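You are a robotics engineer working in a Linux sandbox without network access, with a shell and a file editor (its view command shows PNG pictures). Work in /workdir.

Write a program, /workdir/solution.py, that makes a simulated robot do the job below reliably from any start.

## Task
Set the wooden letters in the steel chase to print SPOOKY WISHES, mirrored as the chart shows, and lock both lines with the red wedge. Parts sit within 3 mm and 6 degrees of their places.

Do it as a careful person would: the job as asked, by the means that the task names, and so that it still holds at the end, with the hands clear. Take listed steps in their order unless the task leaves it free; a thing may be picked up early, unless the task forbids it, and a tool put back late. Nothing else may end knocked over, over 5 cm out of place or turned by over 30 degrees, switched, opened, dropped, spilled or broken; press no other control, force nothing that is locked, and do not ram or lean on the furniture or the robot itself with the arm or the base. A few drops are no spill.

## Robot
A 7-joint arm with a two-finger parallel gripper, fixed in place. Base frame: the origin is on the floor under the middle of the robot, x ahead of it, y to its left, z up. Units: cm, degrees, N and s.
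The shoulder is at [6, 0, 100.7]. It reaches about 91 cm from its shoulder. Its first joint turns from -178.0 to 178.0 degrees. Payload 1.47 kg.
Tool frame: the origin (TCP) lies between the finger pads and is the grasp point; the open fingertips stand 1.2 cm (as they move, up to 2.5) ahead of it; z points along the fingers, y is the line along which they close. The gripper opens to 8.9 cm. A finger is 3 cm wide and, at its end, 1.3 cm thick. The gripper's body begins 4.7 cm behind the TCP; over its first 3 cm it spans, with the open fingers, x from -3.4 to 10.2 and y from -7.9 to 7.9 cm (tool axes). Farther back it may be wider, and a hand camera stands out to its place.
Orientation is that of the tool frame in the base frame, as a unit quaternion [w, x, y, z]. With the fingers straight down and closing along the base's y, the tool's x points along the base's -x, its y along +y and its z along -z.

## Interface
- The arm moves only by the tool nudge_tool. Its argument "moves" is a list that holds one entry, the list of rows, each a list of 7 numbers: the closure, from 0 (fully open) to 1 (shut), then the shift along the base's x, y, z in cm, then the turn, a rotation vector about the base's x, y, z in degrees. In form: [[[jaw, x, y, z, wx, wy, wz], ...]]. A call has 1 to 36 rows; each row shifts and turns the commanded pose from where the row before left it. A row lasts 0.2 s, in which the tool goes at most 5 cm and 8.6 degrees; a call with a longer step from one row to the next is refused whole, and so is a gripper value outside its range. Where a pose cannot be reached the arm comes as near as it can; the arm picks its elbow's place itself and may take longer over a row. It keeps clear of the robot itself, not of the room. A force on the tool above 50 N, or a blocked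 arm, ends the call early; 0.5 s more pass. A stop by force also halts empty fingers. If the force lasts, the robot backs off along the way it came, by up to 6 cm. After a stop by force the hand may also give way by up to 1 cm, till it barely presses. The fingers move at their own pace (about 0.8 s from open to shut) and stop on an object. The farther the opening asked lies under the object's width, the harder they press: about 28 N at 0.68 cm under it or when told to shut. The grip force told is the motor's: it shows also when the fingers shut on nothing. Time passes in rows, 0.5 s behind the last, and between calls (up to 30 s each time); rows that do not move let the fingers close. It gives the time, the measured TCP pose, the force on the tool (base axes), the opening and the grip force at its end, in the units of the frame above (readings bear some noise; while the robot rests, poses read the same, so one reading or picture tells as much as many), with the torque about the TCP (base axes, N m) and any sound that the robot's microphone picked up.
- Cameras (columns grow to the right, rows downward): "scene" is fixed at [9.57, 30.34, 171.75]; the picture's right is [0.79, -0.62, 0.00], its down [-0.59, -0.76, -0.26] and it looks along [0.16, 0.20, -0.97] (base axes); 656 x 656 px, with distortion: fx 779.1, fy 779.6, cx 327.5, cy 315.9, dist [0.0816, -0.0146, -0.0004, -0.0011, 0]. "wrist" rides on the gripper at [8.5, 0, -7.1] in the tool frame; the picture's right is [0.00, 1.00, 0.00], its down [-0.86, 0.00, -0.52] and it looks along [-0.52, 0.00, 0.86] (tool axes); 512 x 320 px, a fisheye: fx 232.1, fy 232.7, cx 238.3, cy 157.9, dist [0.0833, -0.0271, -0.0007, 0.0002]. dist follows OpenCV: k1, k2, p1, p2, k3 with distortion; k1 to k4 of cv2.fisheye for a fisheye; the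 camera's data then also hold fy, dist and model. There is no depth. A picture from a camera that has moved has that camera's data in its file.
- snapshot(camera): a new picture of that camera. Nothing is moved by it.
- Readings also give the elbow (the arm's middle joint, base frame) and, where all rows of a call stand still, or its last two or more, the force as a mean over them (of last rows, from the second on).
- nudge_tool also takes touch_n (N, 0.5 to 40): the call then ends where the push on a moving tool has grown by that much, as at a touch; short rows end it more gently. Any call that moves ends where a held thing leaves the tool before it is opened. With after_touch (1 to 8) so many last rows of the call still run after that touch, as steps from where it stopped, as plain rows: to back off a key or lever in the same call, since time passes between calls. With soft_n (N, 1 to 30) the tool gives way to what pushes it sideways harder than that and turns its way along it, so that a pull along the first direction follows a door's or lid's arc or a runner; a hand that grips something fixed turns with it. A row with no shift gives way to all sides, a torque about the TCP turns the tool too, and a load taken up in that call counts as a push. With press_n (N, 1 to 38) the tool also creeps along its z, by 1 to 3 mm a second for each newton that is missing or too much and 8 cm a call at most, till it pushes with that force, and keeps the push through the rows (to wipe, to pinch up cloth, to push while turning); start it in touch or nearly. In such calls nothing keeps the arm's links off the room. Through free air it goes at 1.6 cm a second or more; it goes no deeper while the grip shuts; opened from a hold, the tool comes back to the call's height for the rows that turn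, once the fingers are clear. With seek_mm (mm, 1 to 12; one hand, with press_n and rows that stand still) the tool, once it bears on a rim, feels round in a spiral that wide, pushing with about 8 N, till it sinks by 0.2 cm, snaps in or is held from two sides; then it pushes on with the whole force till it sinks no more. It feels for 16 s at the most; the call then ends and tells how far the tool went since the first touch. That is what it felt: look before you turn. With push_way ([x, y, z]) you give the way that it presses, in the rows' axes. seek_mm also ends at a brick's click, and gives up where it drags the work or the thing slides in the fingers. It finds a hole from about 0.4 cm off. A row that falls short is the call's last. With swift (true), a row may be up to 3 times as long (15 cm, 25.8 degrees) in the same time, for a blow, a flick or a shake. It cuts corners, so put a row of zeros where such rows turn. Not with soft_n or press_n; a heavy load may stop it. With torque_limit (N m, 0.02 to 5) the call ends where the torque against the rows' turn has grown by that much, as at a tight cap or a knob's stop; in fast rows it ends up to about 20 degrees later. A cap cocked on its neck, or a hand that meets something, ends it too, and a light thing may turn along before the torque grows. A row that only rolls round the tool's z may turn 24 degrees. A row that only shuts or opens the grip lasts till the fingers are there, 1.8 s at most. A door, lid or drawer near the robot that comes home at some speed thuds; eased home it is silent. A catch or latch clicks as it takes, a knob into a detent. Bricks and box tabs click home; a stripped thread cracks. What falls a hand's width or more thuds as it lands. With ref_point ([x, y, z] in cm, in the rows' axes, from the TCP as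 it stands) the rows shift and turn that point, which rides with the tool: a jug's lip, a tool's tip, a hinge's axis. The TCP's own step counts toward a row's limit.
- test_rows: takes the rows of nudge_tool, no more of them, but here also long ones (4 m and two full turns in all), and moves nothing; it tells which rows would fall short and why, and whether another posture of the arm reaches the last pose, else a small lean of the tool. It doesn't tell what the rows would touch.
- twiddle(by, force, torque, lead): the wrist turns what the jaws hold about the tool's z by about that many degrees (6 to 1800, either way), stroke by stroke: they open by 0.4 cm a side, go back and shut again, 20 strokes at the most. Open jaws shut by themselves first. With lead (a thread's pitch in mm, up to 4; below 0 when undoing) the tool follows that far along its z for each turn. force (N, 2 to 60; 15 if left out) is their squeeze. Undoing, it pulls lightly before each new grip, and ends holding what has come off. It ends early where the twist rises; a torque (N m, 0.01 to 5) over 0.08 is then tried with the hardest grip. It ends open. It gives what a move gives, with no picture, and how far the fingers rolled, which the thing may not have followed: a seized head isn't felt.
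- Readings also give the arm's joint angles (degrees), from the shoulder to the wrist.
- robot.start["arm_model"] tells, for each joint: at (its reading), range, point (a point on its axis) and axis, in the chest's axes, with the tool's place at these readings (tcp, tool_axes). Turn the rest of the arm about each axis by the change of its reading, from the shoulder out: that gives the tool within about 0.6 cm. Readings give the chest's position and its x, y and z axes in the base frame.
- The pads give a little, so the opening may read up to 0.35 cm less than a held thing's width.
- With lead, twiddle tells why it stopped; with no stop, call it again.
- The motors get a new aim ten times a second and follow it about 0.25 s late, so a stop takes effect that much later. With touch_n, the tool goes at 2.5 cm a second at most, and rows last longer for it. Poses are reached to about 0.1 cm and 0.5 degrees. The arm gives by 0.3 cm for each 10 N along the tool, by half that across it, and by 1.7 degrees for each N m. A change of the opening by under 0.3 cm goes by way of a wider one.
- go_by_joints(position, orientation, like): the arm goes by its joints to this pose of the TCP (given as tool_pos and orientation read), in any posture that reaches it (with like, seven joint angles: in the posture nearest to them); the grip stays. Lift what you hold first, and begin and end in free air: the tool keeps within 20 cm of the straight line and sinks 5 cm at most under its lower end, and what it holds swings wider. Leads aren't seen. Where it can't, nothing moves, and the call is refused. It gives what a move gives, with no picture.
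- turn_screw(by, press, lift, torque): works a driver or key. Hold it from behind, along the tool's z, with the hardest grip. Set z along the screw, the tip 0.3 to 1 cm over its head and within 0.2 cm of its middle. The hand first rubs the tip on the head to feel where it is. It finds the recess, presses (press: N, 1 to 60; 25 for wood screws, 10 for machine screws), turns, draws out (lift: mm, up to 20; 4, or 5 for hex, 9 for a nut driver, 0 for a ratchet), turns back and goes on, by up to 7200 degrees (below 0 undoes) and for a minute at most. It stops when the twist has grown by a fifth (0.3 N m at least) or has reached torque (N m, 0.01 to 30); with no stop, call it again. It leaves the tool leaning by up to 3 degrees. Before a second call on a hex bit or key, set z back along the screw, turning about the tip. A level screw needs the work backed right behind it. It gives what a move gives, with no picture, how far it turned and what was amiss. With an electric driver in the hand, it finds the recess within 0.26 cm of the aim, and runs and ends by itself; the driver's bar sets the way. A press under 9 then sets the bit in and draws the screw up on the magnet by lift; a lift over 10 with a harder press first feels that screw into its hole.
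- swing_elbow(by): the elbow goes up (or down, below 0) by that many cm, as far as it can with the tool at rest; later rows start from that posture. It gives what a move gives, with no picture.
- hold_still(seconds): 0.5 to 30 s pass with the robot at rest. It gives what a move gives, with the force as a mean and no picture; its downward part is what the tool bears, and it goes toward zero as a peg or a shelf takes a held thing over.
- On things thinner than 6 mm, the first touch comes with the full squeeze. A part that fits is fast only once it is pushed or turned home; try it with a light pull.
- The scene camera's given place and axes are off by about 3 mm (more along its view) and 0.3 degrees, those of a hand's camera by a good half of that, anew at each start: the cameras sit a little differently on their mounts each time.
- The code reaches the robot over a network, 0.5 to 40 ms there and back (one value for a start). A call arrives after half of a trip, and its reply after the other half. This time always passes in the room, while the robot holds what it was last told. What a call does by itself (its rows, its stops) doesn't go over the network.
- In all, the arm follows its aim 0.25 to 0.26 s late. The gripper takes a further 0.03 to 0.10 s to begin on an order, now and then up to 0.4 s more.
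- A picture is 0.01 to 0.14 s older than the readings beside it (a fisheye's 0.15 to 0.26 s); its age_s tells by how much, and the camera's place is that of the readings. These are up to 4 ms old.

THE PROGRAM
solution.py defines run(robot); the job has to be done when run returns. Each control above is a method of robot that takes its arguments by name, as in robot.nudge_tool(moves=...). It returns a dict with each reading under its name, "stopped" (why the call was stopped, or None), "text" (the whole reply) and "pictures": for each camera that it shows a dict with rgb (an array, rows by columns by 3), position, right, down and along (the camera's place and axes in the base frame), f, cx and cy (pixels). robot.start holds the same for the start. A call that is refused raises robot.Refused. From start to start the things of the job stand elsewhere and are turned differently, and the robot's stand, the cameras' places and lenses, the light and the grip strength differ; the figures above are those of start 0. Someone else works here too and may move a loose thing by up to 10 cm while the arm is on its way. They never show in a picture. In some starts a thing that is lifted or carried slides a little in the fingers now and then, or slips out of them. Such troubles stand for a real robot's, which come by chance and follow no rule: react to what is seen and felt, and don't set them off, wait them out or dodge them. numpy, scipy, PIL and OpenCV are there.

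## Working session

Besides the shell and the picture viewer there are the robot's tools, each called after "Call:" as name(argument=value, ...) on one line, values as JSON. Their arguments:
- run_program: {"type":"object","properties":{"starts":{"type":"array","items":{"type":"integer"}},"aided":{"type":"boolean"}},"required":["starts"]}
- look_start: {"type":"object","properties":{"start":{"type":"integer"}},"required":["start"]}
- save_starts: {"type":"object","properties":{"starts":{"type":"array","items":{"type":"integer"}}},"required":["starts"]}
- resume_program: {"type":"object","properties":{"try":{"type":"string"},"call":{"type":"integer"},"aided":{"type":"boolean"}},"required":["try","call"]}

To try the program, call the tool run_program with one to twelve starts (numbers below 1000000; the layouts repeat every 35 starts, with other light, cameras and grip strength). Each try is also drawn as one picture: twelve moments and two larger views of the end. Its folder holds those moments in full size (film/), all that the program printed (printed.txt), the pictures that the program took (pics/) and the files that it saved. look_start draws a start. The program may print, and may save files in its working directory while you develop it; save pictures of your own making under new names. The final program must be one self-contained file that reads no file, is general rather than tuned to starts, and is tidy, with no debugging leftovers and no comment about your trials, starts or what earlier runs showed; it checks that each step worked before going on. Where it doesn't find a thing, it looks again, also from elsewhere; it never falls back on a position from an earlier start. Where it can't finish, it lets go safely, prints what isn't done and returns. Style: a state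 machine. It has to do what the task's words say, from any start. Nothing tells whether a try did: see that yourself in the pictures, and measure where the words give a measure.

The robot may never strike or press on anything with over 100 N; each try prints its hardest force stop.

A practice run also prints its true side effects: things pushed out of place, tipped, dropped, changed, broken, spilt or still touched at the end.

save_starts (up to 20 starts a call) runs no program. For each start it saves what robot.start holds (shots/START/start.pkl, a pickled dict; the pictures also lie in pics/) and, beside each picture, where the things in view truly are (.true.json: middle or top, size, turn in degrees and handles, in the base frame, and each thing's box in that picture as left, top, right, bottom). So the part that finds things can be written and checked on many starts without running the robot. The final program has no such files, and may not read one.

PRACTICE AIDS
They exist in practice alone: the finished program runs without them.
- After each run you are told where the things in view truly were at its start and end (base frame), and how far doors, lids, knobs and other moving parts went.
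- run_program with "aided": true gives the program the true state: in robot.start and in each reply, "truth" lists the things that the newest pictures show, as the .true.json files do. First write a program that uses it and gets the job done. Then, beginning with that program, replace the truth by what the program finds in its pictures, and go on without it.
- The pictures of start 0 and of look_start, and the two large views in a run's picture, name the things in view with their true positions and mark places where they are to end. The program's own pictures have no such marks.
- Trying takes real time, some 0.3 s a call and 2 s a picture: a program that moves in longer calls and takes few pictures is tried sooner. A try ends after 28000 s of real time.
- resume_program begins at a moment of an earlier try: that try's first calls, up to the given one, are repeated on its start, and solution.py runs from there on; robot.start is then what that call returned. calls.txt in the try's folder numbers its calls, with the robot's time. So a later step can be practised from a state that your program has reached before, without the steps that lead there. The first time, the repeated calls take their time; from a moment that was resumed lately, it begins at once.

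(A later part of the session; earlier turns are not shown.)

```bash
cd /workdir && cat src/g_job.py
```

```text
# ---------------------------------------------------------------- the job

# Places in the chase's frame to look at: the usual ones, then those for a part that is still missing.
STATIONS = ((17, 10), (33, 12), (34, -1), (18, -1))
FAR_STATIONS = ((0, 0), (-15, 0), (10, 17), (26, 18), (41, 16), (42, 2), (26, 4), (-24, 8))
MOST_STEPS, MOST_TROUBLES = 700, 30


class Job:
    """The state machine: each state does one step, checks it and returns the next state."""

    def __init__(self, robot):
        self.robot, self.arm, self.bench = robot, Arm(robot), Bench()
        self.planner = Planner(self.arm, self.bench)
        self.views, self.leads, self.plan, self.line = [], [], None, 0
        self.holding, self.done = False, False
        self.tries = self.surveys = self.searches = self.pushes = self.unwinds = 0

    def run(self):
        state, troubles = self.locate, 0
        for _ in range(MOST_STEPS):
            try:
                state = state()
            except Exception as trouble:  # a failed check, a refused call or a picture that can't be made out
                print(f"{state.__name__}: {trouble}")
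                troubles += 1
                state = self.recover if troubles < MOST_TROUBLES else None
            if state is None:
                break
        self.retire()

    # ------------------------------------------------------------ shared steps

    def travel(self, goal):
        load = (self.plan.part, self.plan.grasp) if self.holding else ()
        self.arm.move(*self.planner.route(goal, *load))

    def look(self):
        view = self.arm.look()
        self.bench.absorb(view, keep=self.plan and self.plan.part)
        self.views = self.views[-11:] + [view]
        return view

    def look_at(self, point, distance, unlike=(), pitches=STEEP + SLANTING):
        """A new view of a point, or None if the hand can't get one."""
        viewpoint = self.planner.viewpoint(point, distance, unlike, pitches)
        if viewpoint is None:
            return None
        self.planner.failed.append(viewpoint)  # till the hand has got there
        self.travel(viewpoint)
        self.planner.failed.pop()
        return self.look()

    def look_down_on(self, part, unlike=()):
        """A steep view of a part from as near as the hand can get one, or None."""
        views = (self.look_at(part.middle, distance, unlike, STEEP) for distance in (15.5, 18, 22))
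        return next(filter(None, views), None)

    def rise(self):
        self.arm.move(raised(self.arm.aim, APPROACH), step=0.8)

    def forget(self, part, lead):
        """Gives up what is known of a loose part; the next search begins at the lead."""
        self.bench.loose = [other for other in self.bench.loose if other is not part]
        self.bench.disturbed, self.views, self.searches = True, [], 0
        self.leads.append(lead)

    def holds_square(self):
        """Whether the fingers stand as far apart as the planned grasp is wide."""
        return abs(self.arm.opening - self.plan.grasp.width) < 0.4

    def assert_held(self):
        if not self.arm.holds() or self.plan.final and not self.holds_square():
            raise Trouble(f"{self.plan.part.name} has slipped")

    def identify(self, colour, spot):
        """Looks at an unknown thing from several sides and notes it if it is one of the missing parts."""
        views = []
        for _ in range(4):
            view = self.look_at(spot, 21, [spot + Z * 21] + [view.eye for view in views])
            views += [view] if view else []
            spots = [other for other in self.bench.strays(views, colour) if np.linalg.norm(other - spot) < 4]
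            names = {name for name in self.bench.missing() if colour_of(name) == colour}
            if not spots or not names:
                return
            spot = np.mean(spots, 0)
        likeness, T, name = max(((*find_loose(views, name, spot, self.bench.scene()), name) for name in names),
                                key=lambda result: result[0])
        part = Part(name, T)
        if likeness > (0.25 if self.searches else 0.35) and (self.bench.disturbed or part.on_mat or name == WEDGE):
            self.bench.loose.append(part)

    # ------------------------------------------------------------ finding things

    def locate(self):
        """Finds the chase and the chart from high above."""
        picture = self.robot.snapshot(camera="scene")["pictures"]["scene"]
        mat = find_mat([View(picture, camera_of(picture))])
        bearings = [bearing_of((self.arm.tool if mat is None else mat)[:3, 3] - ARM_ROOT), 75, 40, 5, -30, -65]
        for count, bearing in enumerate(bearings):
            (self.arm.move if count else self.arm.elbow_up)(outlook(bearing, 28))
            views = [self.arm.look()]
            mat = find_mat(views)
            chase = None if mat is None else find_chase(views, mat)
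            for x, y in () if chase is None else ((-1, -5), (-9, -8), (7, -8)):
                self.arm.move(chase @ down([x, y, 25], 270, 25))
                views.append(self.arm.look())
                chart = find_chart(views[-1:], chase)
                if chart is not None and (closer := find_chase(views[-1:], chase)) is not None:
                    self.bench.sight_chase(closer)
                    self.bench.chart = chart
                    return self.survey
        print("the chase and its chart were not found")
        return None

    def survey(self):
        """Reads the letters on the mat and finds the wedge's holder; a second time, from more places."""
        bench = self.bench
        self.surveys += 1
        for x, y in STATIONS if self.surveys == 1 else FAR_STATIONS + STATIONS:
            self.look_at(carry(bench.chase, [x, y, 1]), 27)
        bench.holder = find_holder(self.views, bench.chase, placed(bench.chart, CHART))
        bench.loose = [part for part in bench.loose if not bench.sunk(part.name, part.pose)]
        return self.choose

    def search(self):
        """Looks for missing parts: where one was lost, at unknown things, then all over the bench."""
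        for point in self.leads:
            self.look_at(point, 24)
        self.leads, examined = [], []
        for station in (None, *FAR_STATIONS, *STATIONS):
            if station and self.bench.missing():
                self.look_at(carry(self.bench.chase, [*station, 1]), 25)
            for colour in ("red", "wood"):
                for spot in self.bench.strays(self.views, colour):
                    sought = any(colour_of(name) == colour for name in self.bench.missing())
                    if sought and all(np.linalg.norm(spot - other) > 2.5 for other in examined):
                        examined.append(spot)
                        self.identify(colour, spot)
        self.searches = self.searches + 1 if self.bench.missing() else 0
        return self.choose

    # ------------------------------------------------------------ fetching a part

    def choose(self):
        """Picks the next part and the way to move it."""
        wanted = self.bench.wanted()
        if not wanted:
            self.done = True
            return None
        if self.bench.holder is None and self.surveys < 2:
            return self.survey
        if self.arm.bent_back and self.unwinds < 2:
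            return self.unwind
        if self.bench.missing() and self.searches < 2:
            return self.search
        on_chase = self.bench.on_chase()
        if not on_chase and max(map(self.bench.slack, (0, 1))) > 0.22 and self.pushes < 3:
            return self.close_gap
        parts = on_chase or [part for part in self.bench.loose if part.name in wanted]
        parts.sort(key=lambda part: (part.name != WEDGE, wanted.get(part.name) or 0,
                                     np.linalg.norm(part.middle - self.arm.aim[:3, 3])))
        neighbours = [other for part in parts for other in self.bench.loose
                      if other is not part and np.linalg.norm(other.middle - part.middle) < 6]
        for part in parts + neighbours:
            self.plan = self.planner.plan_for(part)
            if self.plan:
                self.tries = 0
                return self.study if part.name == "S" and part.upright and not part.studied else self.approach
        if self.bench.missing() and self.searches < 4:
            return self.search
        if on_chase and self.bench.set_parts():
            return self.make_room
        print(f"no way was found to fetch {' or '.join(wanted)}")
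        return None

    def make_room(self):
        """Lets the set part come out again that stands nearest to one which is stuck on the chase."""
        stuck = self.bench.on_chase()[0]
        nearest = min(self.bench.set_parts(), key=lambda part: np.linalg.norm(part.middle - stuck.middle))
        self.bench.unset(nearest)
        self.bench.loose.append(nearest)
        return self.choose

    def unwind(self):
        """Takes the arm back to its usual posture, high over the bench."""
        arm = self.arm
        self.unwinds += 1
        middle = carry(self.bench.chase, [22, 2, 1])
        high = outlook(bearing_of(middle - ARM_ROOT), 0)
        if arm.aim[2, 3] < high[2, 3] - 5:
            self.look_at(middle, 27)
            tops = (down(high[:3, 3], yaw_of(arm.aim)), pose(high[:3, 3], arm.aim[:3, :3]),
                    raised(arm.aim, high[2, 3] - arm.aim[2, 3]))
            top = next(filter(self.planner.reachable, tops), None)
            if top is None:
                return self.choose
            self.travel(top)
        arm.elbow_up(high)
        self.planner.verdicts.clear()
        return self.choose

    def study(self):
        """Tells the head of an S from its foot, by their slight difference in steep, close views."""
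        part, eyes, lead = self.plan.part, [], 0.0
        poses = [part.pose, part.pose @ spin(Z * 180)]
        while abs(lead) < 0.009 and len(eyes) < 3 and (view := self.look_down_on(part, eyes)):
            poses, scores = zip(*[match_letter(view, "S", T, -0.05) for T in poses])
            if max(scores) < 0.8:
                raise Trouble("S is not where it was seen")
            lead += scores[0] - scores[1]
            eyes.append(view.eye)
        part.name, part.pose, part.studied = "S", poses[int(lead < 0)], True
        self.plan = part in self.bench.loose and self.planner.plan_for(part)
        return self.approach if self.plan else self.choose

    def confirm(self, view, part):
        """Whether a close view shows the part where it is thought to be; corrects its pose and name."""
        others = self.bench.scene(part)
        if part.name != WEDGE and part.upright:
            score, name, T = read_block(view, part.pose, part.name)
            legible = score > 0.8 and stands(view, name, T, others)
            if legible:
                part.revise(name, T)
            return legible
        part.pose = fit([view], part.pose, SHAPES[part.name], (0.3, 0.3, 0, 0, 0, 3), others, part.name)[0]
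        return fills(view, part.name, part.pose, others) > 0.6

    def approach(self):
        """Goes over the part and makes sure, from close by, what it is and where; if it is hidden there, from above."""
        part, name = self.plan.part, self.plan.part.name
        self.arm.grip(self.plan.opening)
        self.travel(raised(self.plan.pick, APPROACH))
        hidden = not self.confirm(self.look(), part)
        seen = not hidden or (view := self.look_down_on(part)) and self.confirm(view, part)
        if not seen or part not in self.bench.loose:
            raise Trouble(f"{name} is not where it was seen")
        known = part.name == name and (part.studied or name != "S" or not part.upright)
        self.plan = known and self.planner.plan_for(part)
        if not self.plan:
            return self.choose
        self.tries += 1
        return self.grasp if hidden or self.plan.starts_at(self.arm.aim) or self.tries > 3 else self.approach

    def grasp(self):
        plan = self.plan
        if abs(self.arm.opening - plan.opening) > 0.25:
            self.arm.grip(plan.opening)
        self.travel(raised(plan.pick, APPROACH))
        if self.arm.feel(plan.pick, 5, 0.35) > 0.3:
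            raise Trouble(f"the fingers met something on the way down to {plan.part.name}")
        self.arm.grip(plan.grasp.width - 0.8)
        if not self.holds_square():
            self.arm.grip(plan.opening)
            raise Trouble(f"the fingers did not close on {plan.part.name}")
        self.holding, self.tries = True, 0
        self.arm.move(raised(self.arm.aim, APPROACH), step=1.0, rest=0)
        return self.bring

    def bring(self):
        self.travel(raised(self.plan.place, HOVER))
        self.assert_held()
        return self.insert if self.plan.final else self.set_down

    def put_aside(self):
        """Takes a part that doesn't go in to the mat, for a new grasp."""
        plan = self.planner.onto_mat(self.plan.part, held=self.plan.grasp)
        if plan is None:
            raise Trouble(f"no place was found to put {self.plan.part.name} down")
        self.plan = plan
        return self.bring

    # ------------------------------------------------------------ setting it

    def refit_chase(self, view):
        """Finds the chase in a view, so that the view's own small error drops out."""
        others = [item for item in self.bench.scene() if item[1] not in CHASE]
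        T, share = fit([view], self.bench.chase, CHASE, (0.25, 0.25, 0, 0, 0, 0.3), others)
        if share > 0.5:
            self.bench.sight_chase(T)

    def walled_in(self):
        """Whether a letter that stopped early is in its line all the same, having slid down in the fingers."""
        arm, rest = self.arm, self.arm.aim
        arm.move(raised(rest, 0.4), step=0.4, rest=0)
        inside = arm.feel(pose(-0.9 * self.bench.chase[:3, 1]) @ arm.aim, 3, 0.1) > 0.4
        arm.move(raised(rest, 0.4), step=0.4, rest=0)
        return inside and arm.feel(rest, 8) < 0.3

    def insert(self):
        """Aims anew at the part's place and lowers it by feel; if it bears on the rim, a little to either side."""
        plan, part, arm = self.plan, self.plan.part, self.arm
        view = arm.look(empty=False)
        part.pose, self.line = view.tool @ inv(plan.grasp.tool), plan.line or 0
        self.refit_chase(view)
        plan.goal = self.planner.entry(part.name, plan.line, plan.grasp)[0]
        for side in (0, -0.3, 0.3):
            seat = pose(side * self.bench.chase[:3, 1]) @ plan.place
            arm.move(raised(seat, HOVER), step=0.6, rest=0)
            short = arm.feel(raised(seat, 0.1), 8)
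            if short < 0.8 and part.name == WEDGE:
                short = arm.feel(raised(arm.aim, seat[2, 3] - arm.aim[2, 3] - 0.9), 20, 0.1) - 0.7
            self.assert_held()
            if short < 0.55 or part.name != WEDGE and self.walled_in():
                return self.release if part.name == WEDGE else self.slide
            arm.move(raised(arm.aim, seat[2, 3] + HOVER - arm.aim[2, 3]), step=0.6)
        self.tries += 1
        return self.put_aside

    def slide(self):
        """Slides a letter up to the one before it; with a finger between the two, away from it."""
        plan, arm, bench = self.plan, self.arm, self.bench
        arm.ease()
        front = bench.local((arm.tool @ inv(plan.grasp.tool))[:3, 3])[0] + WIDTHS[plan.part.name] / 2
        way = bench.line_end(plan.line) + bench.slack(plan.line) - front + 0.5
        if plan.grasp.crosswise and bench.lines[plan.line]:
            way = -0.4
        arm.feel(pose(bench.chase[:3, 0] * way) @ arm.aim, 4, 0.12)
        return self.release

    def let_go(self):
        """Opens the fingers a little, with no push to the side left, and gives where the part was left."""
        arm = self.arm
        arm.ease()
        left = arm.tool @ inv(self.plan.grasp.tool)
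        arm.grip(max(self.plan.grasp.width, arm.opening) + RELEASE)
        self.holding, self.unwinds, self.pushes, self.views = False, 0, 0, []
        self.plan.part.trust, self.plan.part.handled = 0.0, True
        return left

    def set_down(self):
        """Lowers a part onto the mat; unless it then stands upright as planned, it is looked at anew."""
        plan, part = self.plan, self.plan.part
        self.planner.used.append(plan.goal)
        self.arm.move(raised(plan.place, HOVER), step=0.6, rest=0)
        as_planned = self.arm.feel(raised(plan.place, -0.1), 4) < 0.8 and self.holds_square()
        shift = (self.let_go() - plan.goal)[:3, 3] * [1, 1, 0]
        part.pose = laid_flat(part.name, pose(shift) @ plan.goal, Obstacles([]))
        if not (as_planned and part.upright):
            self.forget(part, part.middle)
        self.rise()
        return self.check if self.tries else self.choose

    def release(self):
        plan, along = self.plan, self.bench.chase[:3, 0]
        shift = (self.let_go() - plan.goal)[:3, 3] @ along
        plan.part.pose = pose(along * shift) @ plan.goal
        self.bench.set(plan.part, plan.line)
        self.rise()
        return self.check

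    def seated(self, view, part):
        """Whether this view shows a set part standing square in its place; notes where a letter is in its line."""
        bench = self.bench
        if part.name == WEDGE:
            T, share = fit([view], part.pose, SHAPES[WEDGE], (0.2, 0.2, 0.2, 0, 0, 2), bench.scene(part))
            distance, angle = apart(T, bench.chase @ WEDGE_PLACE)
            return share > 0.5 and distance < 0.4 and angle < 5
        line = int(part in bench.lines[1])
        before = bench.lines[line][:bench.lines[line].index(part)]
        home = HALF_LENGTH - sum(WIDTHS[other.name] for other in before) - WIDTHS[part.name] / 2
        T, score = max((match_letter(view, part.name, T, -0.05) for T in (part.pose, bench.in_line(line, home))),
                       key=lambda found: found[1])
        along = bench.local(T[:3, 3])[0]
        place = bench.in_line(line, along)
        distance, angle = apart(T, place)
        seen = score > 0.82 and along < home + 0.35 and distance < 0.22 and angle < 8
        seen = seen and stands(view, part.name, place, bench.scene(part))
        if seen:
            part.pose = place
        return seen

    def check(self):
        """Makes sure that the part and its neighbour stand in their places; towards the end, all from two sides."""
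        bench = self.bench
        complete = set(bench.wanted()) <= {WEDGE}
        unseen, eyes = Counter(bench.set_parts() * 2 if complete else bench.lines[self.line][-2:]), []
        at_hand = not complete and np.linalg.norm(bench.local(self.arm.aim[:3, 3])[:2]) < HALF_LENGTH + 2
        for pitches in [None] * int(at_hand) + [STEEP] * (4 if complete else 2) + [SLANTING] * 2:
            if unseen:
                point = np.mean([part.middle for part in unseen], 0)
                view = self.look_at(point, 21, eyes, pitches) if pitches else self.arm.look()
                if view:
                    self.refit_chase(view)
                    unseen -= Counter(part for part in unseen if self.seated(view, part))
                    eyes += [view.eye] if pitches else []
        for part in unseen:
            bench.unset(part)
            self.leads.append(part.middle)
        if unseen:
            raise Trouble(f"not seen in place: {' '.join(part.name for part in unseen)}")
        return self.choose

    def close_gap(self):
        """Pushes a line together with the shut fingers."""
        line = max((0, 1), key=self.bench.slack)
        part, slack, along = self.bench.lines[line][-1], self.bench.slack(line), self.bench.chase[:3, 0]
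        self.pushes, self.line = self.pushes + 1, line
        self.arm.grip(0)
        behind = self.planner.push(part)
        if behind is None:
            return self.choose
        self.travel(raised(behind, HOVER))
        if self.arm.feel(behind, 4, 0.35) < 0.3:
            short = self.arm.feel(pose(along * (slack + 1.0)) @ behind, 5, 0.15)
            part.pose = pose(along * np.clip(slack + 0.6 - short, 0, slack)) @ part.pose
            self.arm.move(behind, step=0.5, rest=0)
        self.rise()
        self.arm.grip(5.0)
        return self.check

    # ------------------------------------------------------------ trouble and the end

    def recover(self):
        """After trouble: goes on with a part that is still held, or lifts the hand and looks for the part anew."""
        bench, arm, plan = self.bench, self.arm, self.plan
        if bench.chase is None:
            return self.locate
        bench.disturbed = True
        self.planner.verdicts.clear()
        if self.holding and arm.holds():
            self.tries += 1
            arm.move(raised(arm.aim, 2), step=0.8)
            if self.tries > 3:
                return self.drop_off
            return self.bring if self.tries < 2 and plan.final and self.holds_square() else self.put_aside
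        if plan and plan.part in bench.loose:
            self.forget(plan.part, np.r_[arm.tool[:2, 3], BENCH_HEIGHT + 1] if self.holding else plan.part.middle)
            self.planner.failed += [] if self.holding else [plan.pick]
        self.holding, self.plan, self.views, self.searches = False, None, [], 0
        if arm.aim[2, 3] < BENCH_HEIGHT + 10:
            self.rise()
        return self.choose

    def drop_off(self):
        """Lowers what is held straight down till it rests on something, and lets it go."""
        self.arm.feel(raised(self.arm.aim, BENCH_HEIGHT - self.arm.aim[2, 3]), 4, 0.3)
        self.forget(self.plan.part, carry(self.let_go(), Z))
        self.rise()
        return self.choose

    def retire(self):
        """Puts down what is held, takes the hand clear and says what is left undone."""
        arm = self.arm
        try:
            if self.holding:
                self.drop_off()
            arm.move(raised(arm.aim, max(0.0, BENCH_HEIGHT + 18 - arm.aim[2, 3])), step=2.0)
        except (Trouble, self.robot.Refused) as trouble:
            print(f"retire: {trouble}")
        if self.done:
            print("SPOOKY WISHES is set and locked.")
        else:
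            lines = " / ".join("".join(part.name for part in parts) or "-" for parts in self.bench.lines)
            print(f"Not finished. Set so far: {lines}; the wedge is {'in' if self.bench.wedge else 'not in'}.")


def run(robot):
    Job(robot).run()
```

```bash
cd /workdir && cat src/e_arm.py src/f_bench.py
```

```text
# ---------------------------------------------------------------- the arm

ARM_ROOT = np.array([6.0, 0.0, 100.7])
WRIST_BACK, WRIST_REACH, KNUCKLE, ROLL_LIMIT = 24.7, 71.4, 12.5, 157.0
STIFFNESS = 20.0  # N per cm, sideways at a held part


class Trouble(Exception):
    """A step did not go as planned."""


def wrist_of(T):
    return carry(T, -Z * WRIST_BACK) - ARM_ROOT


def bearing_of(offset):
    return np.degrees(np.arctan2(offset[1], offset[0]))


def roll_of(T):
    """About where the last joint stands at a tool pose, with the elbow up."""
    forearm = (unit(wrist_of(T) * [1, 1, 0]) - 0.25 * Z) @ T[:3, :3]
    return -bearing_of(forearm)


def strain(T):
    """What a tool pose costs the arm: 0 with ease, infinite out of reach."""
    stretch, roll = np.linalg.norm(wrist_of(T)), abs(roll_of(T))
    if stretch > WRIST_REACH or roll > ROLL_LIMIT:
        return np.inf
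    return 0.8 * ramp(stretch, WRIST_REACH - 2, WRIST_REACH) + 0.6 * ramp(roll, 125, ROLL_LIMIT)


def outlook(bearing, pitch):
    """A tool pose high over the bench, with the camera outwards."""
    return level(ARM_ROOT, bearing) @ down([40, 0, 6], 180, pitch)


def swing_between(A, B):
    """The turn about the vertical from one tool pose to another, the way round that the last joint allows."""
    way = roll_of(A) - roll_of(B) + wrap(bearing_of(wrist_of(B)) - bearing_of(wrist_of(A)))
    return way + wrap(yaw_of(B) - yaw_of(A) - way)


def leg(A, B, step, turn_step=8.0):
    """Poses from A (left out) to B in a straight line."""
    swing = swing_between(A, B)
    lean, shift = turn_of(inv(A) @ spin(-Z * swing) @ B), B[:3, 3] - A[:3, 3]
    count = int(max(np.linalg.norm(shift) / step, (abs(swing) + np.linalg.norm(lean)) / turn_step)) + 1
    return [level(A[:3, 3] + share * shift, share * swing) @ pose(rotation=A[:3, :3]) @ spin(share * lean)
            for share in np.arange(1, count + 1) / count]


class Arm:
    """The robot, with the pose that it is told (aim) and the one that it reports (tool)."""

    def __init__(self, robot):
        self.robot = robot
        self.note(robot.start)
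        self.take_over()
        self.jaw = max(0.0, 1 - self.opening / WIDEST)
        self.mount_errors, self.stop = [], None

    def note(self, reply):
        w, *vector = reply["orientation"]
        self.tool = pose(reply["tool_pos"], Rotation.from_quat([*vector, w]).as_matrix())
        self.opening, self.joints = reply["opening"], reply["joint angles"]
        self.side_load = np.multiply(reply["ft_force"], [1, 1, 0])

    def take_over(self):
        """Aims from where the tool is; doubt is how much of the next miss at rest goes into the aim."""
        self.aim, self.doubt = self.tool, 0.8

    def rows(self, poses):
        return [[self.jaw, *(B[:3, 3] - A[:3, 3]).tolist(), *turn_of(B @ inv(A)).tolist()]
                for A, B in zip([self.aim] + poses, poses)]

    def can_reach(self, stops):
        poses = [T for A, B in zip([self.aim] + stops, stops) for T in leg(A, B, 40, 60)]
        return "would fall short" not in self.robot.test_rows(moves=[self.rows(poses[:36])])

    def follow(self, poses, **guard):
        """Runs through the poses; tells whether the tool got to the last one."""
        for first in range(0, len(poses), 36):
            batch = poses[first:first + 36]
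            reply = self.robot.nudge_tool(moves=[self.rows(batch)], **guard)
            self.note(reply)
            self.stop = reply["stopped"] or "out of reach" in reply["text"] and "out of reach"
            if self.stop:
                self.take_over()
                return False
            self.aim = batch[-1]
        return True

    def move(self, *stops, step=4.0, rest=2):
        """Goes through free air, halting briefly at each stop."""
        poses = [T for A, B in zip((self.aim, *stops), stops) if max(apart(A, B)) > 0.01
                 for T in leg(A, B, step) + [B]]
        if not self.follow(poses + [stops[-1]] * rest):
            raise Trouble(self.stop.split(";")[0])
        if rest:
            miss = inv(self.aim) @ self.tool
            self.aim = self.aim @ pose(self.doubt * miss[:3, 3]) @ spin(self.doubt * turn_of(miss))
            self.doubt = max(0.15, self.doubt / 2)

    def feel(self, goal, touch, step=0.2):
        """Goes slowly to the goal or till it touches; gives how far short it ends."""
        way = unit(goal[:3, 3] - self.aim[:3, 3])
        self.follow(leg(self.aim, goal, step), touch_n=touch)
        return (goal[:3, 3] - self.tool[:3, 3]) @ way

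    def ease(self):
        """Gives way to what pushes the tool sideways."""
        for _ in range(3):
            if np.linalg.norm(self.side_load) > 1.8:
                self.follow([pose(self.side_load / STIFFNESS) @ self.aim] * 2)

    def grip(self, opening):
        self.jaw = float(np.clip(1 - opening / WIDEST, 0, 1))
        self.follow([self.aim])

    def holds(self):
        """Whether something keeps the fingers from closing as far as they are told."""
        return self.opening > (1 - self.jaw) * WIDEST + 0.3

    @property
    def bent_back(self):
        """Whether the wrist is bent the other way than roll_of counts on."""
        return self.joints[5] < -20

    def elbow_up(self, T):
        """Goes by the joints to a pose high over the bench, in the posture that roll_of counts on."""
        x, y, z, w = Rotation.from_matrix(T[:3, :3]).as_quat().tolist()
        like = [float(bearing_of(wrist_of(T))), -15, 0, 115, 0, 60, float(roll_of(T))]
        self.note(self.robot.go_by_joints(position=T[:3, 3].tolist(), orientation=[w, x, y, z], like=like))
        self.take_over()

    def look(self, empty=True):
        """A view from the hand camera. The first ones with empty fingers tell how the camera really sits."""
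        picture = self.robot.snapshot(camera="wrist")["pictures"]["wrist"]
        tool = pose((self.tool + camera_of(picture) @ inv(MOUNT))[:3, 3] / 2, self.tool[:3, :3])
        view = View(picture, tool @ MOUNT, tool, self.opening)
        if empty and len(self.mount_errors) < 12:
            hand, view.hand = view.hand, [(T, solid) for T, solid in view.hand if solid.material != "finger"]
            seen, share = fit([view], tool, pad_shape(self.opening), (0.3, 0.3, 0.3, 0, 0, 0), axes=tool,
                              reaches=(7, 5, 3, 2))
            view.hand = hand
            if share > 0.55:
                self.mount_errors.append((inv(seen) @ tool)[:3, 3])
        if self.mount_errors:
            view.camera = tool @ pose(np.median(self.mount_errors, 0)) @ MOUNT
        return view


# ---------------------------------------------------------------- what is known of the bench

@dataclass(eq=False)
class Part:
    name: str
    pose: np.ndarray
    trust: float = 0.0
    handled: bool = False
    studied: bool = False  # an S looks much the same after half a turn, so its way up is found with care

    def __post_init__(self):
        self.votes = Counter({self.name: max(0.1, self.trust - 0.6)})

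    def gives_way_to(self, found):
        """Counts a new reading. The letter that was read most holds, in the pose of a good, late reading."""
        self.votes.update(found.votes)
        if found.name != self.name:
            return self.votes[found.name] > self.votes[self.name]
        return found.trust > min(self.trust, 0.82)

    def revise(self, name, T):
        """Takes a new reading, but keeps the way up of an S that has been studied and not moved since."""
        turn = wrap(yaw_of(T) - yaw_of(self.pose))
        self.studied &= name == self.name and abs(wrap(turn, 180)) < 20 and apart(T, self.pose)[0] < 1
        self.name, self.pose = name, T @ spin(Z * 180) if self.studied and abs(turn) > 90 else T

    @property
    def middle(self):
        return carry(self.pose, middle_of(self.name))

    @property
    def upright(self):
        return tilt_of(self.pose) < 5

    @property
    def on_mat(self):
        return self.upright and self.pose[2, 3] < BENCH_HEIGHT + 0.2


class Bench:
    """Where the fixtures and the parts are, as far as the pictures have shown."""

    def __init__(self):
        self.chase = self.chart = self.holder = None
        self.sightings = []  # of the chase
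        self.loose, self.lines, self.wedge = [], ([], []), None
        self.disturbed = False  # since something went wrong, a part may lie on another thing or lean on it

    def fixtures(self):
        return [(T, solid) for T, solids in ((self.chase, CHASE), (self.chart, CHART), (self.holder, HOLDER))
                if T is not None for solid in solids]

    def sight_chase(self, T):
        """Takes the chase, with what is set in it, to a new sighting, as far as that agrees with the others."""
        self.sightings.append(T)
        first = self.sightings[0]
        offsets = np.array([[*carry(inv(first), S[:3, 3])[:2], yaw_of(inv(first) @ S)] for S in self.sightings])
        usual = np.median(offsets, 0)
        x, y, yaw = np.where(abs(offsets[-1] - usual) < (0.22, 0.22, 0.6), offsets[-1], usual)
        chase = first @ level([x, y, 0], yaw)
        for part in self.set_parts():
            part.pose = chase @ inv(self.chase) @ part.pose
        self.chase = chase

    def set_parts(self):
        return self.lines[0] + self.lines[1] + [self.wedge] * (self.wedge is not None)

    def scene(self, *without):
        return self.fixtures() + [(part.pose, solid) for part in self.loose + self.set_parts() if part not in without
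                                  for solid in SHAPES[part.name]]

    def local(self, points):
        return carry(inv(self.chase), points)

    def intrusion(self, points):
        """How far these points reach in among the desk's own things; over the low ones there is a little more room."""
        _, back, height = self.local(points).T
        return max(0.0, np.max(back - BACK - np.interp(height, (10.5, 11.5, 16, 24), (0, 5, 5, 0))))

    def wanted(self):
        """The names of the parts that can go in next, each with its line."""
        letters = {word[len(done)]: line for line, ((_, word), done) in enumerate(zip(LINES, self.lines))
                   if len(done) < len(word)}
        return letters or ({} if self.wedge else {WEDGE: None})

    def missing(self):
        """The names of the parts that are still needed and not known."""
        needed = Counter("".join(word[len(done):] for (_, word), done in zip(LINES, self.lines)))
        needed[WEDGE] = self.wedge is None
        return list((needed - Counter(part.name for part in self.loose)).elements())

    def on_chase(self):
        """The loose parts that lie in the chase or on it."""
        outside = (HALF_LENGTH + WALL, HALF_WIDTH + WALL)
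        return [part for part in self.loose if np.all(abs(self.local(part.middle)[:2]) < outside)]

    def line_end(self, line):
        """How far along the chase a line is still free."""
        if not self.lines[line]:
            return HALF_LENGTH
        last = self.lines[line][-1]
        return self.local(last.pose[:3, 3])[0] - WIDTHS[last.name] / 2

    def slack(self, line):
        """The sum of the gaps in a line."""
        return HALF_LENGTH - sum(WIDTHS[part.name] for part in self.lines[line]) - self.line_end(line)

    def in_line(self, line, along):
        return self.chase @ pose([along, LINES[line][0], BED])

    def shows(self, view, part):
        """Whether a part would lie open and near enough in this view."""
        top = part.middle + Z * 0.8
        offset = view.eye - top
        open_ = view.sample(view.clear(placed(self.chart, CHART)), top + patch((-1, 1), (-1, 1), 0, 1.0))
        return open_.mean() > 0.85 and np.linalg.norm(offset) < 40 and unit(offset)[2] > 0.5

    def sunk(self, name, T):
        """Whether a part in this pose would stand inside a fixture."""
        return Obstacles(self.fixtures()).distance(carry(T, 0.6 * points_of(name) + 0.3 * Z)) < 0

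    def on_the_mat(self, view):
        """The letters that a view shows standing on the mat."""
        span, clear = min(32.0, 1.5 * (view.eye[2] - BENCH_HEIGHT)), view.clear(placed(self.chart, CHART))
        for score, letter, T in find_letters(view, clear, np.r_[view.eye[:2], BENCH_HEIGHT], span):
            if self.local(T[:3, 3])[1] < BACK + 8 and not self.sunk(letter, T):
                yield score, letter, T

    def in_the_chase(self, view):
        """The letters that a view shows standing in the free end of a line."""
        for score, letter, T in find_letters(view, view.clear(), carry(self.chase, Z * BED), HALF_LENGTH + 1):
            x, y, _ = self.local(T[:3, 3])
            if any(abs(y - at) < 0.4 and -HALF_LENGTH < x < self.line_end(line) for line, (at, _) in enumerate(LINES)):
                yield score, letter, T

    def absorb(self, view, keep=None):
        """Brings the loose parts up to date with a view; the one to keep stays even if it doesn't show."""
        self.loose = [part for part in self.loose if part is keep or not self.shows(view, part)
                      or fills(view, part.name, part.pose, self.fixtures()) > 0.3]
        for score, letter, T in [*self.on_the_mat(view), *(self.in_the_chase(view) if self.disturbed else ())]:
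            found = Part(letter, T, score - 0.004 * np.linalg.norm(view.eye - T[:3, 3]))
            rivals = [part for part in self.loose if part.upright and np.linalg.norm(part.middle - found.middle) < 1.5]
            if not self.credible(view, found, self.scene(*rivals)):
                continue
            if not rivals:
                self.loose.append(found)
            elif all(part.gives_way_to(found) for part in rivals):
                rivals[0].revise(found.name, found.pose)
                rivals[0].trust = found.trust
                self.loose = [part for part in self.loose if part not in rivals[1:]]

    def credible(self, view, found, others):
        """Tells a letter that stands where it seems to from one that leans, or lies on its side or on something."""
        if fills(view, found.name, found.pose, others) < 0.65:
            return False
        if not self.disturbed:
            return True
        gap = Obstacles(others).distance(carry(raised(found.pose, 0.3), points_of(found.name)))
        return gap > (0.8 if found.on_mat else -0.25) and stands(view, found.name, found.pose, others)

    def set(self, part, line):
        self.loose.remove(part)
        if line is None:
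            self.wedge = part
        else:
            self.lines[line].append(part)

    def unset(self, part):
        """Forgets a part that is not in its place; what was set after it has to come out again."""
        later = [self.wedge] * (self.wedge not in (None, part))
        for parts in self.lines:
            if part in parts:
                later += parts[parts.index(part) + 1:]
                del parts[parts.index(part):]
        self.loose, self.wedge = [other for other in self.loose + later if other is not part], None

    def covered(self, view):
        """The places of the set letters that should be legible in this view and are not."""
        return [part.middle for part in self.lines[0] + self.lines[1]
                if self.shows(view, part) and np.linalg.norm(part.middle - view.eye) < 28
                and match_letter(view, part.name, part.pose, -0.05)[1] < 0.6]

    def strays(self, views, colour):
        """The spots near the mat where these views show an unknown thing of this colour, or one on the set letters."""
        spots = []
        for view in reversed(views):
            for spot in stray_spots(view, colour, self.scene()) + (self.covered(view) if colour == "wood" else []):
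                x, y, _ = self.local(spot)
                if -30 < x < 48 and -10 < y < BACK + 4 and all(np.linalg.norm(spot - other) > 3 for other in spots):
                    spots.append(spot)
        return spots
```

```bash
cd /workdir && cat src/a_geom.py src/b_things.py | cut -c1-160; cat exp/dev.py; ls exp
```

```text
"""Sets the wooden letters in the chase to print SPOOKY WISHES and locks both lines with the red wedge.

The hand camera finds the chase, the chart and the wedge's holder, and reads the letters. Each part is confirmed
from close by, gripped, lowered into its line by feel, slid home and checked in a new picture. A part that has been
moved, has slipped or does not stand in its place is looked for again, stood upright if need be, and set anew.
Job, at the end of the file, is the state machine. Poses are 4 x 4 matrices; units are cm, degrees and N.
"""
import functools
import heapq
import itertools
from collections import Counter
from dataclasses import dataclass

import cv2
import numpy as np
from scipy import ndimage, optimize
from scipy.spatial import ConvexHull
from scipy.spatial.transform import Rotation

# ---------------------------------------------------------------- geometry

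X, Y, Z = np.eye(3)


def pose(p=(0, 0, 0), rotation=None):
    T = np.eye(4)
    T[:3, 3] = p
    if rotation is not None:
        T[:3, :3] = rotation
    return T


def spin(vector):
    """The turn by a rotation vector in degrees, as a pose."""
    return pose(rotation=Rotation.from_rotvec(np.radians(vector)).as_matrix())


def level(p, yaw):
    return pose(p) @ spin(Z * yaw)


def turning(start, end):
    """The shortest turn that takes one direction to another, as a pose."""
    return pose(rotation=Rotation.align_vectors([end], [start])[0].as_matrix())


def raised(T, by):
    return pose(Z * by) @ T


def inv(T):
    return pose(-T[:3, :3].T @ T[:3, 3], T[:3, :3].T)


def carry(T, points):
    return np.asarray(points, float) @ T[:3, :3].T + T[:3, 3]


def turn_of(T):
    return Rotation.from_matrix(T[:3, :3]).as_rotvec(degrees=True)


def yaw_of(T):
    """The heading of a pose whose y axis is about level."""
    return np.degrees(np.arctan2(-T[0, 1], T[1, 1]))


def wrap(angle, period=360.0):
    return (angle + period / 2) % period - period / 2


def tilt_of(T):
    return np.degrees(np.arccos(np.clip(T[2, 2], -1, 1)))


def apart(A, B):
    """The distance and the angle between two poses."""
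    return np.linalg.norm(A[:3, 3] - B[:3, 3]), np.linalg.norm(turn_of(inv(A) @ B))


def unit(v):
    return v / (np.linalg.norm(v, axis=-1, keepdims=True) + 1e-12)


def nearest_axis(direction):
    index = abs(direction).argmax()
    return np.eye(3)[index] * np.sign(direction[index])


def grid(xs, ys, z, step):
    """Level points that fill a rectangle, as rows by columns by 3."""
    axes = [(lo + hi) / 2 + step * (np.arange(n) - (n - 1) / 2)
            for lo, hi in (xs, ys) for n in [int((hi - lo) / step) + 1]]
    x, y = np.meshgrid(*axes)
    return np.stack([x, y, np.full_like(x, z)], -1)


def patch(xs, ys, z, step):
    return grid(xs, ys, z, step).reshape(-1, 3)


def read(image, pixels):
    """An image's values at these pixels; 0 outside it."""
    return ndimage.map_coordinates(image, [pixels[..., 1], pixels[..., 0]], output=np.float32, order=1)


class Solid:
    """A convex body of one material."""

    def __init__(self, corners, material):
        hull = ConvexHull(corners)
        self.corners = hull.points[hull.vertices]
        self.planes = np.unique(hull.equations.round(6), axis=0)
        self.material = material

    def material_at(self, points):
        return self.material

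    def entry(self, origin, rays):
        """How far each ray runs before it enters the body (inf: it misses)."""
        speed = rays @ self.planes[:, :3].T
        gap = self.planes[:, :3] @ origin + self.planes[:, 3]
        t = -gap / np.where(abs(speed) < 1e-9, 1e-9, speed)
        inward = speed <= -1e-9
        near = np.where(inward, t, -np.inf).max(-1)
        far = np.where(inward, np.inf, t).min(-1)
        return np.where((near < far) & (far > 0), near, np.inf)

    def surface(self, step):
        """Points about a step apart all over the body."""
        points = []
        for triangle in self.corners[ConvexHull(self.corners).simplices]:
            count = int(np.linalg.norm(triangle - np.roll(triangle, 1, 0), axis=1).max() / step * 1.5) + 1
            points += [np.array([i, j, count - i - j]) @ triangle / count
                       for i in range(count + 1) for j in range(count + 1 - i)]
        cells = np.unique(np.floor(np.array(points) / step), axis=0, return_index=True)[1]
        return np.r_[self.corners, np.array(points)[cells]]

    def outline(self, eye, step):
        """Points on the silhouette seen from eye, and the outward direction at each."""
        middle = self.corners.mean(0)
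        sight = unit(self.corners - eye)
        ahead = unit(sight.mean(0))
        side = unit(np.cross(ahead, np.eye(3)[abs(ahead).argmin()]))
        flat = sight @ np.c_[side, np.cross(ahead, side)] / np.maximum(sight @ ahead, 0.02)[:, None]
        ring = self.corners[cv2.convexHull(flat.astype(np.float32), returnPoints=False).ravel()]
        points, outward = [np.zeros((0, 3))], [np.zeros((0, 3))]
        for a, b in zip(ring, np.roll(ring, -1, 0)):
            count = int(np.linalg.norm(b - a) / step)
            if count:
                normal = unit(np.cross(b - a, a - eye))
                points.append(a + (b - a) * (np.arange(count)[:, None] + 0.5) / count)
                outward.append(np.tile(normal * np.sign(normal @ (a - middle)), (count, 1)))
        return np.concatenate(points), np.concatenate(outward)


def box(xs, ys, zs, material, bevel=0.0):
    corners = np.array(list(itertools.product(xs, ys, zs)), float)
    if bevel:
        inward = bevel * np.sign(corners.mean(0) - corners)
        corners = np.concatenate([corners + inward * (1 - axis) for axis in np.eye(3)])
    return Solid(corners, material)


def placed(T, solids):
    return [(T, solid) for solid in solids]


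def cast(scene, eye, targets):
    """The material and distance of the first solid on the way from eye through each target."""
    rays = unit(targets - eye)
    depth = np.full(len(rays), np.inf)
    material = np.full(len(rays), "", dtype="U8")
    for T, solid in scene:
        own_eye, own_rays = carry(inv(T), eye), rays @ T[:3, :3]
        t = solid.entry(own_eye, own_rays)
        first = t < depth
        material[first], depth[first] = solid.material_at(own_eye + own_rays[first] * t[first, None]), t[first]
    return material, depth


class Obstacles:
    """Placed solids on the bench, made ready for many questions of distance."""

    def __init__(self, scene):
        corners = [carry(T, solid.corners) for T, solid in scene]
        self.low = np.reshape([points.min(0) for points in corners], (-1, 3))
        self.high = np.reshape([points.max(0) for points in corners], (-1, 3))
        self.planes = [solid.planes @ inv(T) for T, solid in scene]

    def distance(self, points, enough=1.5):
        """How far the points stay from the solids, up to enough; below 0 inside one."""
        near = ((self.low < points.max(0) + enough) & (self.high > points.min(0) - enough)).all(1)
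        gaps = [(points @ self.planes[k][:, :3].T + self.planes[k][:, 3]).max(1).min() for k in np.flatnonzero(near)]
        return min([enough, *gaps])

    def clearance(self, points, enough=1.5):
        """The same, with the bench as one more solid."""
        return min(self.distance(points, enough), points[:, 2].min() - BENCH_HEIGHT)


# ---------------------------------------------------------------- the things on the bench

BENCH_HEIGHT = 75.0

# The chase's frame: x towards the closed end, y towards the upper line, z up from the mat.
BACK = 19.0  # behind this line the desk's own things stand
FRONT, SIDE = -4.5, 41.0  # beyond these lines a part that falls may go over the bench's edge
LINES = ((2.35, "SPOOKY"), (-2.35, "WISHES"))
HALF_LENGTH, HALF_WIDTH, WALL, BAR = 6.99, 3.8, 1.3, 0.9
BED, RIM = 0.5, 1.65
HOLDER_FLOOR = 0.4
WEDGE_PLACE = pose([-6.17, 0, BED])

# A block's frame: at the middle of its foot, x across the letter, y towards its head.
WIDTHS = dict(S=1.8, P=1.96, O=2.12, K=2.27, Y=2.03, W=3.1, I=1.33, H=2.37, E=1.89)
BODY, SHOULDER, TYPE_HIGH = 2.8, 2.15, 2.3
WEDGE = "wedge"
EITHER_WAY = ("O", "I", "H", WEDGE)  # the same after half a turn

# The raised, mirrored letters as seen from above, in hundredths of a cm.
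OUTLINES = {
    "S": "-68,98 -51,110 -26,117 2,118 33,115 55,103 69,81 75,51 71,17 55,-7 33,-22 8,-36 -2,-47 "
         "0,-58 9,-61 18,-56 22,-44 73,-44 73,-101 52,-111 27,-116 -1,-118 -31,-113 -56,-98 "
         "-72,-74 -77,-44 -71,-11 -53,13 -28,29 -3,40 4,49 1,58 -9,60 -18,56 -22,46 -68,46",
    "P": "83,116 83,68 70,68 70,-66 84,-66 84,-116 -16,-116 -16,-66 2,-66 2,-23 -32,-22 -57,-13 "
         "-76,6 -84,31 -84,62 -75,92 -56,110 -27,116 / 2,68 2,19 -7,20 -16,28 -18,45 -16,60 -8,67",
    "O": "25,116 58,107 81,82 90,35 90,-35 81,-82 58,-107 25,-116 -25,-116 -58,-107 -81,-82 "
         "-90,-35 -90,35 -81,82 -58,107 -25,116 / 8,63 16,48 16,-48 8,-63 -8,-63 -16,-48 -16,48 "
         "-8,63",
    "K": "-96,116 -6,116 -6,68 -14,68 21,29 21,68 8,68 8,116 98,116 98,67 85,67 85,-67 97,-67 "
         "97,-118 7,-118 7,-67 18,-67 18,-32 8,-32 -34,-118 -99,-118 -99,-67 -82,-65 -43,24 -84,68 "
         "-96,68",
    "Y": "-87,117 -18,117 -18,68 -22,68 -7,21 8,68 1,68 1,117 86,117 86,69 77,69 32,-37 32,-62 "
         "43,-62 43,-117 -43,-117 -43,-62 -31,-62 -31,-37 -74,69 -87,69",
    "W": "-141,117 -65,117 -65,66 -69,66 -61,-6 -41,117 28,117 48,-6 59,66 50,66 50,117 140,117 "
         "140,66 128,66 93,-117 23,-117 -2,11 -26,-117 -96,-117 -131,66 -141,66",
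    "I": "52,116 52,67 38,67 38,-67 52,-67 52,-116 -52,-116 -52,-67 -38,-67 -38,67 -52,67 -52,116",
    "H": "17,20 17,66 5,66 5,116 104,116 104,68 92,68 92,-68 104,-68 104,-116 5,-116 5,-69 17,-69 "
         "17,-19 -17,-19 -17,-69 -5,-69 -5,-116 -104,-116 -104,-68 -92,-68 -92,68 -104,68 -104,116 "
         "-5,116 -5,66 -17,66 -17,20",
    "E": "-79,116 79,116 79,68 67,68 67,-63 79,-63 79,-117 -79,-117 -79,-21 -26,-21 -26,-63 3,-63 "
         "3,-13 -18,-13 -18,21 3,21 3,69 -26,69 -26,27 -79,27",
}
GLYPHS = {letter: [np.array([pair.split(",") for pair in ring.split()], float) / 100
                   for ring in rings.split("/")] for letter, rings in OUTLINES.items()}
CANVAS = grid((-2.4, 2.4), (-2.4, 2.4), TYPE_HIGH, 0.04)


@functools.cache
def glyph_image(letter):
    """A letter's ink on CANVAS."""
    fine = np.zeros((4 * len(CANVAS),) * 2, np.uint8)
    rings = [np.int32(np.rint((ring - CANVAS[0, 0, :2]) * 100 + 1.5)) for ring in GLYPHS[letter]]
    return cv2.resize(np.float32(cv2.fillPoly(fine, rings, 1)), CANVAS.shape[:2], interpolation=cv2.INTER_AREA)


class Block(Solid):
    """A wooden block with its letter on top."""

    def __init__(self, letter):
        half = WIDTHS[letter] / 2
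        super().__init__(box((-half, half), (-BODY / 2, BODY / 2), (0, SHOULDER), "wood", 0.05).corners, "wood")
        self.letter = letter

    def material_at(self, points):
        inked = read(glyph_image(self.letter), (points - CANVAS[0, 0]) / 0.04) > 0.5
        return np.where(inked & (points[:, 2] > SHOULDER - 0.02), "ink", "wood")


def chase_shape():
    long, wide = HALF_LENGTH + WALL, HALF_WIDTH + WALL
    walls = [((-long, long), (side * HALF_WIDTH, side * wide)) for side in (-1, 1)]
    walls += [((side * HALF_LENGTH, side * long), (-wide, wide)) for side in (-1, 1)]
    walls.append(((-5.17, long), (-BAR, BAR)))
    bed = box((-long + 0.3, long - 0.3), (-wide + 0.3, wide - 0.3), (0, BED), "bed")
    return [bed] + [box(xs, ys, (0, RIM), "steel", 0.09) for xs, ys in walls]


def wedge_shape():
    """The wedge's frame: at the middle of its foot, x across it, y along it."""
    rings = ((0.31, 3.42, 0.0), (0.79, 3.7, 0.8), (0.79, 3.7, 2.2))
    body = [(i * x, j * y, z) for x, y, z in rings for i in (-1, 1) for j in (-1, 1)]
    return [Solid(body, "red"), box((-0.6, 0.6), (-1.8, 1.8), (2.2, 4.0), "red", 0.08)]


SHAPES = {WEDGE: wedge_shape(), **{letter: [Block(letter)] for letter in WIDTHS}}
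CHASE = chase_shape()
HOLDER = [box(xs, ys, (0, 1.7), "wood") for side in (-1, 1)
          for xs, ys in (((side * 0.95, side * 1.95), (-4.95, 4.95)), ((-1.95, 1.95), (side * 3.95, side * 4.95)))]
HOLDER.append(box((-1.5, 1.5), (-4.5, 4.5), (0, HOLDER_FLOOR), "wood"))

ON_CHART = ("card", "slate")
CHART_FACE = pose([0, -3.65, 0]) @ spin(X * 69)
CHART = [
    Solid([(x, y, z) for x in (-13, 13) for y, z in ((-3.65, 0), (2.6, 16.3), (3, 16.3), (4.5, 0))], "card"),
    Solid(carry(CHART_FACE, list(itertools.product((-10.68, 10.68), (1.4, 14.44), (0, 0.03)))), "slate"),
]


# ---------------------------------------------------------------- the hand (tool frame)

WIDEST, PAD, FINGER = 8.9, 1.5, 1.3
MOUNT = pose([8.48, 0, -7.05]) @ spin(Y * -31.1) @ spin(Z * 90)  # the hand camera's nominal place


def down(p, yaw, pitch=0.0):
    """A tool pose with the fingers down; a positive pitch raises the camera."""
    return level(p, yaw) @ spin(Y * 180) @ spin(Y * pitch)


def finger_tip(opening):
    """How far the tips stand ahead of the tool's origin: the fingers swing on links."""
    return np.sqrt(5.5 ** 2 - (opening / 2 - 0.92) ** 2) - 3.05


def mirrored(half_width, profile, material):
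    """A left and a right body with this profile in y and z."""
    return [Solid([(x, side * y, z) for x in (-half_width, half_width) for y, z in profile], material)
            for side in (-1, 1)]


def pad_shape(opening):
    """The fingers' pads as the hand camera sees them."""
    inner, tip = opening / 2, finger_tip(opening) - 0.05
    profile = ((0, 0.06), (0.2, 0), (0.74, 0), (0, 3.7), (0.92, 3.7))
    return mirrored(PAD - 0.05, [(inner + y, tip - back) for y, back in profile], "finger")


def plate_shape(opening):
    """The plates that the pads are screwed to."""
    inner, tip = opening / 2, finger_tip(opening)
    return mirrored(1.15, list(itertools.product((inner + 0.3, inner + 1.6), (tip - 4, tip - 1.25))), "link")


def link_shape(opening):
    """What carries the fingers, as far as the hand camera sees it."""
    inner, tip = opening / 2, finger_tip(opening)
    moving = ((inner - 0.3, tip - 3.3), (inner + 2.0, tip - 3.3), (inner + 3.7, tip - 5.6), (inner - 0.3, -5))
    outer = ((5.2, -9.0), (8.4, -7.4), (8.4, -6.0), (7.6, -4.4), (6.5, -4.4))
    body = box((-2.6, 2.6), (-5.3, 5.3), (-9, -4.4), "link")
    return [body] + mirrored(1.8, moving, "link") + mirrored(1.0, outer, "link")


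@functools.cache
def hand_shape(opening):
    return pad_shape(opening) + plate_shape(opening) + link_shape(opening)


@functools.cache
def wrist_points():
    """Points on the gripper's body, the camera with its bracket, and the wrist."""
    barrel = [(5 * np.cos(a), 5 * np.sin(a), z) for a in np.radians(range(0, 360, 30)) for z in (-12, -30)]
    solids = [box((-3.5, 3.5), (-5.3, 5.3), (-12, -6), "link"), box((-5.4, -3), (-3, 3), (-12.5, -7.5), "link"),
              box((6.8, 10.2), (-1.5, 1.5), (-9.2, -5.3), "link"), box((3, 8), (-1, 1), (-12, -7.5), "link")]
    return np.concatenate([solid.surface(1.2) for solid in solids] + [Solid(barrel, "link").surface(2.0)])


@functools.cache
def hand_points(tenths):
    """Points on the fingers and on the rest of the hand, at an opening in tenths of a cm."""
    opening = tenths / 10
    inner, tip = opening / 2, finger_tip(opening)
    bulk = mirrored(PAD, list(itertools.product((inner, inner + FINGER), (tip - 3.3, tip))), "finger")
    fingers = np.concatenate([solid.surface(0.3) for solid in bulk + plate_shape(opening)])
    links = np.concatenate([solid.surface(1.0) for solid in link_shape(opening)])
    return fingers[fingers[:, 2] > tip - 3], np.r_[links, wrist_points()]


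def hand_at(T, opening):
    return [carry(T, points) for points in hand_points(round(opening * 10))]




# ================================================================ development wrapper
import pickle, time, traceback
np.set_printoptions(suppress=True, precision=2, linewidth=200)
_log = open('log.txt', 'w'); _J = None; _n = [0]; _t = [0.0]
def LOG(*a): print(*a, file=_log, flush=True)
def _uv(T):
    C = _J.bench.chase
    if C is None: return '%s yaw %.1f' % (T[:3, 3], yaw_of(T))
    return '%s yaw %.1f tilt %.0f' % (carry(inv(C), T[:3, 3]), wrap(yaw_of(T) - yaw_of(C)), tilt_of(T))
class Spy:
    def __init__(s, r): s.r = r; s.start = r.start; s.Refused = r.Refused; s.calls = 0; s.truth = None
    def __getattr__(s, name):
        def f(**k):
            out = getattr(s.r, name)(**k); s.calls += 1
            if name == 'snapshot': s.pic = out['pictures'][k['camera']]; s.truth = out.get('truth')
            elif name == 'test_rows':
                if 'would fall short' in out: LOG('    #%d test' % s.calls, str(out['would fall short'])[:140])
            else:
                _t[0] = out['time']; w, *v = out['orientation']; T = pose(out['tool_pos'], Rotation.from_quat([*v, w]).as_matrix())
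                C = _J.bench.chase; R = np.eye(3) if C is None else C[:3, :3]
                LOG('    #%d %.0fs' % (s.calls, out['time']), name if name != 'nudge_tool' else 'n%d' % len(k['moves'][0]), k.get('touch_n', ''), _uv(T), 'F', (np.array(out['ft_force']) @ R).round(0), 'op', out['opening'],
                    'J', np.round(out['joint angles']).astype(int)[[2, 4, 5, 6]], (out['stopped'] or '')[:70], 'SHORT' * ('out of reach' in out['text']), *[v for k2, v in out.items() if 'sound' in k2])
            return out
        return f
def _wrap_state(name):
    f = getattr(Job, name)
    def g(self):
        p = self.plan; t0 = time.process_time()
        LOG('%s %s' % (name.upper(), p.part.name if p else ''))
        try: r = f(self)
        except (Trouble, self.robot.Refused): raise
        except Exception: print('CRASH', traceback.format_exc()[-500:]); raise
        p = self.plan
        if name in ('choose', 'approach', 'put_aside') and p: LOG('  plan', p.part.name, _uv(p.part.pose), '| G', p.grasp.tool[:3, 3], 'yaw %.1f tilt %.1f' % (yaw_of(p.grasp.tool), 180 - tilt_of(p.grasp.tool)), 'op %.1f' % p.opening, '| goal', _uv(p.goal), p.final, 'cpu %.1f' % (time.process_time() - t0))
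        if name in ('survey', 'search'): LOG('  loose', *['%s%s%.0f/%.2f' % (q.name, self.bench.local(q.middle)[:2].round(0), tilt_of(q.pose), q.trust) for q in self.bench.loose], 'missing', self.bench.missing())
        if name == 'locate' and self.bench.chase is not None: LOG('  chase', self.bench.chase[:3, 3], yaw_of(self.bench.chase), 'chart', _uv(self.bench.chart))
        if name == 'check': LOG('  slack %.2f' % max(map(self.bench.slack, (0, 1)), key=abs))
        return r
    g.__name__ = name; setattr(Job, name, g)
for _s in 'locate survey search choose make_room study approach grasp bring put_aside insert slide set_down release check unwind close_gap recover drop_off retire'.split():
    _wrap_state(_s)
_look = Arm.look
def _look2(self, empty=True):
    assert _n[0] < 400, 'too many views'
    v = _look(self, empty); _n[0] += 1; b = _J.bench; P = lambda q: (q.name, q.pose, q.trust)
    pickle.dump(dict(pic=self.robot.pic, camera=v.camera, tool=v.tool, opening=self.opening, truth=self.robot.truth, chase=b.chase, chart=b.chart, holder=b.holder,
                     loose=[P(q) for q in b.loose], lines=[[P(q) for q in l] for l in b.lines], plan=_J.plan and (P(_J.plan.part), _J.plan.grasp.tool, _J.plan.goal, _J.plan.line)), open('v%03d.pkl' % _n[0], 'wb'))
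    LOG('    #%d view %d' % (self.robot.calls, _n[0]), np.median(self.mount_errors, 0) if _n[0] in (1, 12) and self.mount_errors else '')
    return v
Arm.look = _look2
def _spy(name, show):
    f = globals()[name]
    def g(*a, **k):
        r = f(*a, **k); LOG('     ', name, show(a, r)); return r
    globals()[name] = g
def _true(name, T):
    t = _J.robot.truth or []; t = t.get('things', t) if isinstance(t, dict) else t; c = carry(T, Z * (2 if name == WEDGE else 1.15))
    t = [x for x in t if ('wedge' if name == WEDGE else 'letter ' + name.lower()) in x['name']]
    if not t: return ''
    x = min(t, key=lambda x: np.linalg.norm(x['centre'] - c)); return 'err %.1f t%.0f/%s' % (np.linalg.norm(x['centre'] - c), tilt_of(T), x['tilt'])
_spy('find_loose', lambda a, r: '%s %.2f %s | %s spot %s' % (a[1], r[0], _true(a[1], r[1]), _uv(r[1]), a[2].tolist()))
_spy('read_block', lambda a, r: '%.2f %s %s flip %.3f' % (r[0], r[1], _uv(r[2]), r[0] - match_letter(a[0], r[1], r[2] @ spin(Z * 180), 0)[1]))
_refit = Job.refit_chase
def _refit2(self, view):
    old = self.bench.chase; _refit(self, view); D = inv(old) @ self.bench.chase
    LOG('      refit', D[:2, 3], '%.2f' % yaw_of(D), self.bench.chase[:2, 3], '%.2f' % yaw_of(self.bench.chase))
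Job.refit_chase = _refit2
_print = print
def print(*a, **k):
    _print(*a, **k)
    if 'file' not in k: LOG('PRINT', *a)
def run(robot):
    global _J
    global MOST_TROUBLES, MOST_STEPS
    MOST_TROUBLES, MOST_STEPS = 20, 450
    _J = Job(Spy(robot))
    try: _J.run()
    except Exception: print(traceback.format_exc()[-900:])
    print('time %.0f calls %d views %d' % (_t[0], _J.robot.calls, _n[0]))
arm0.py
cap.py
dev.py
drops.py
e1.py
e2.py
e20.py
e3.py
e4.py
finger.py
force_room.py
push.py
pushspy.py
seek.py
shape.py
slid.py
state.py
```

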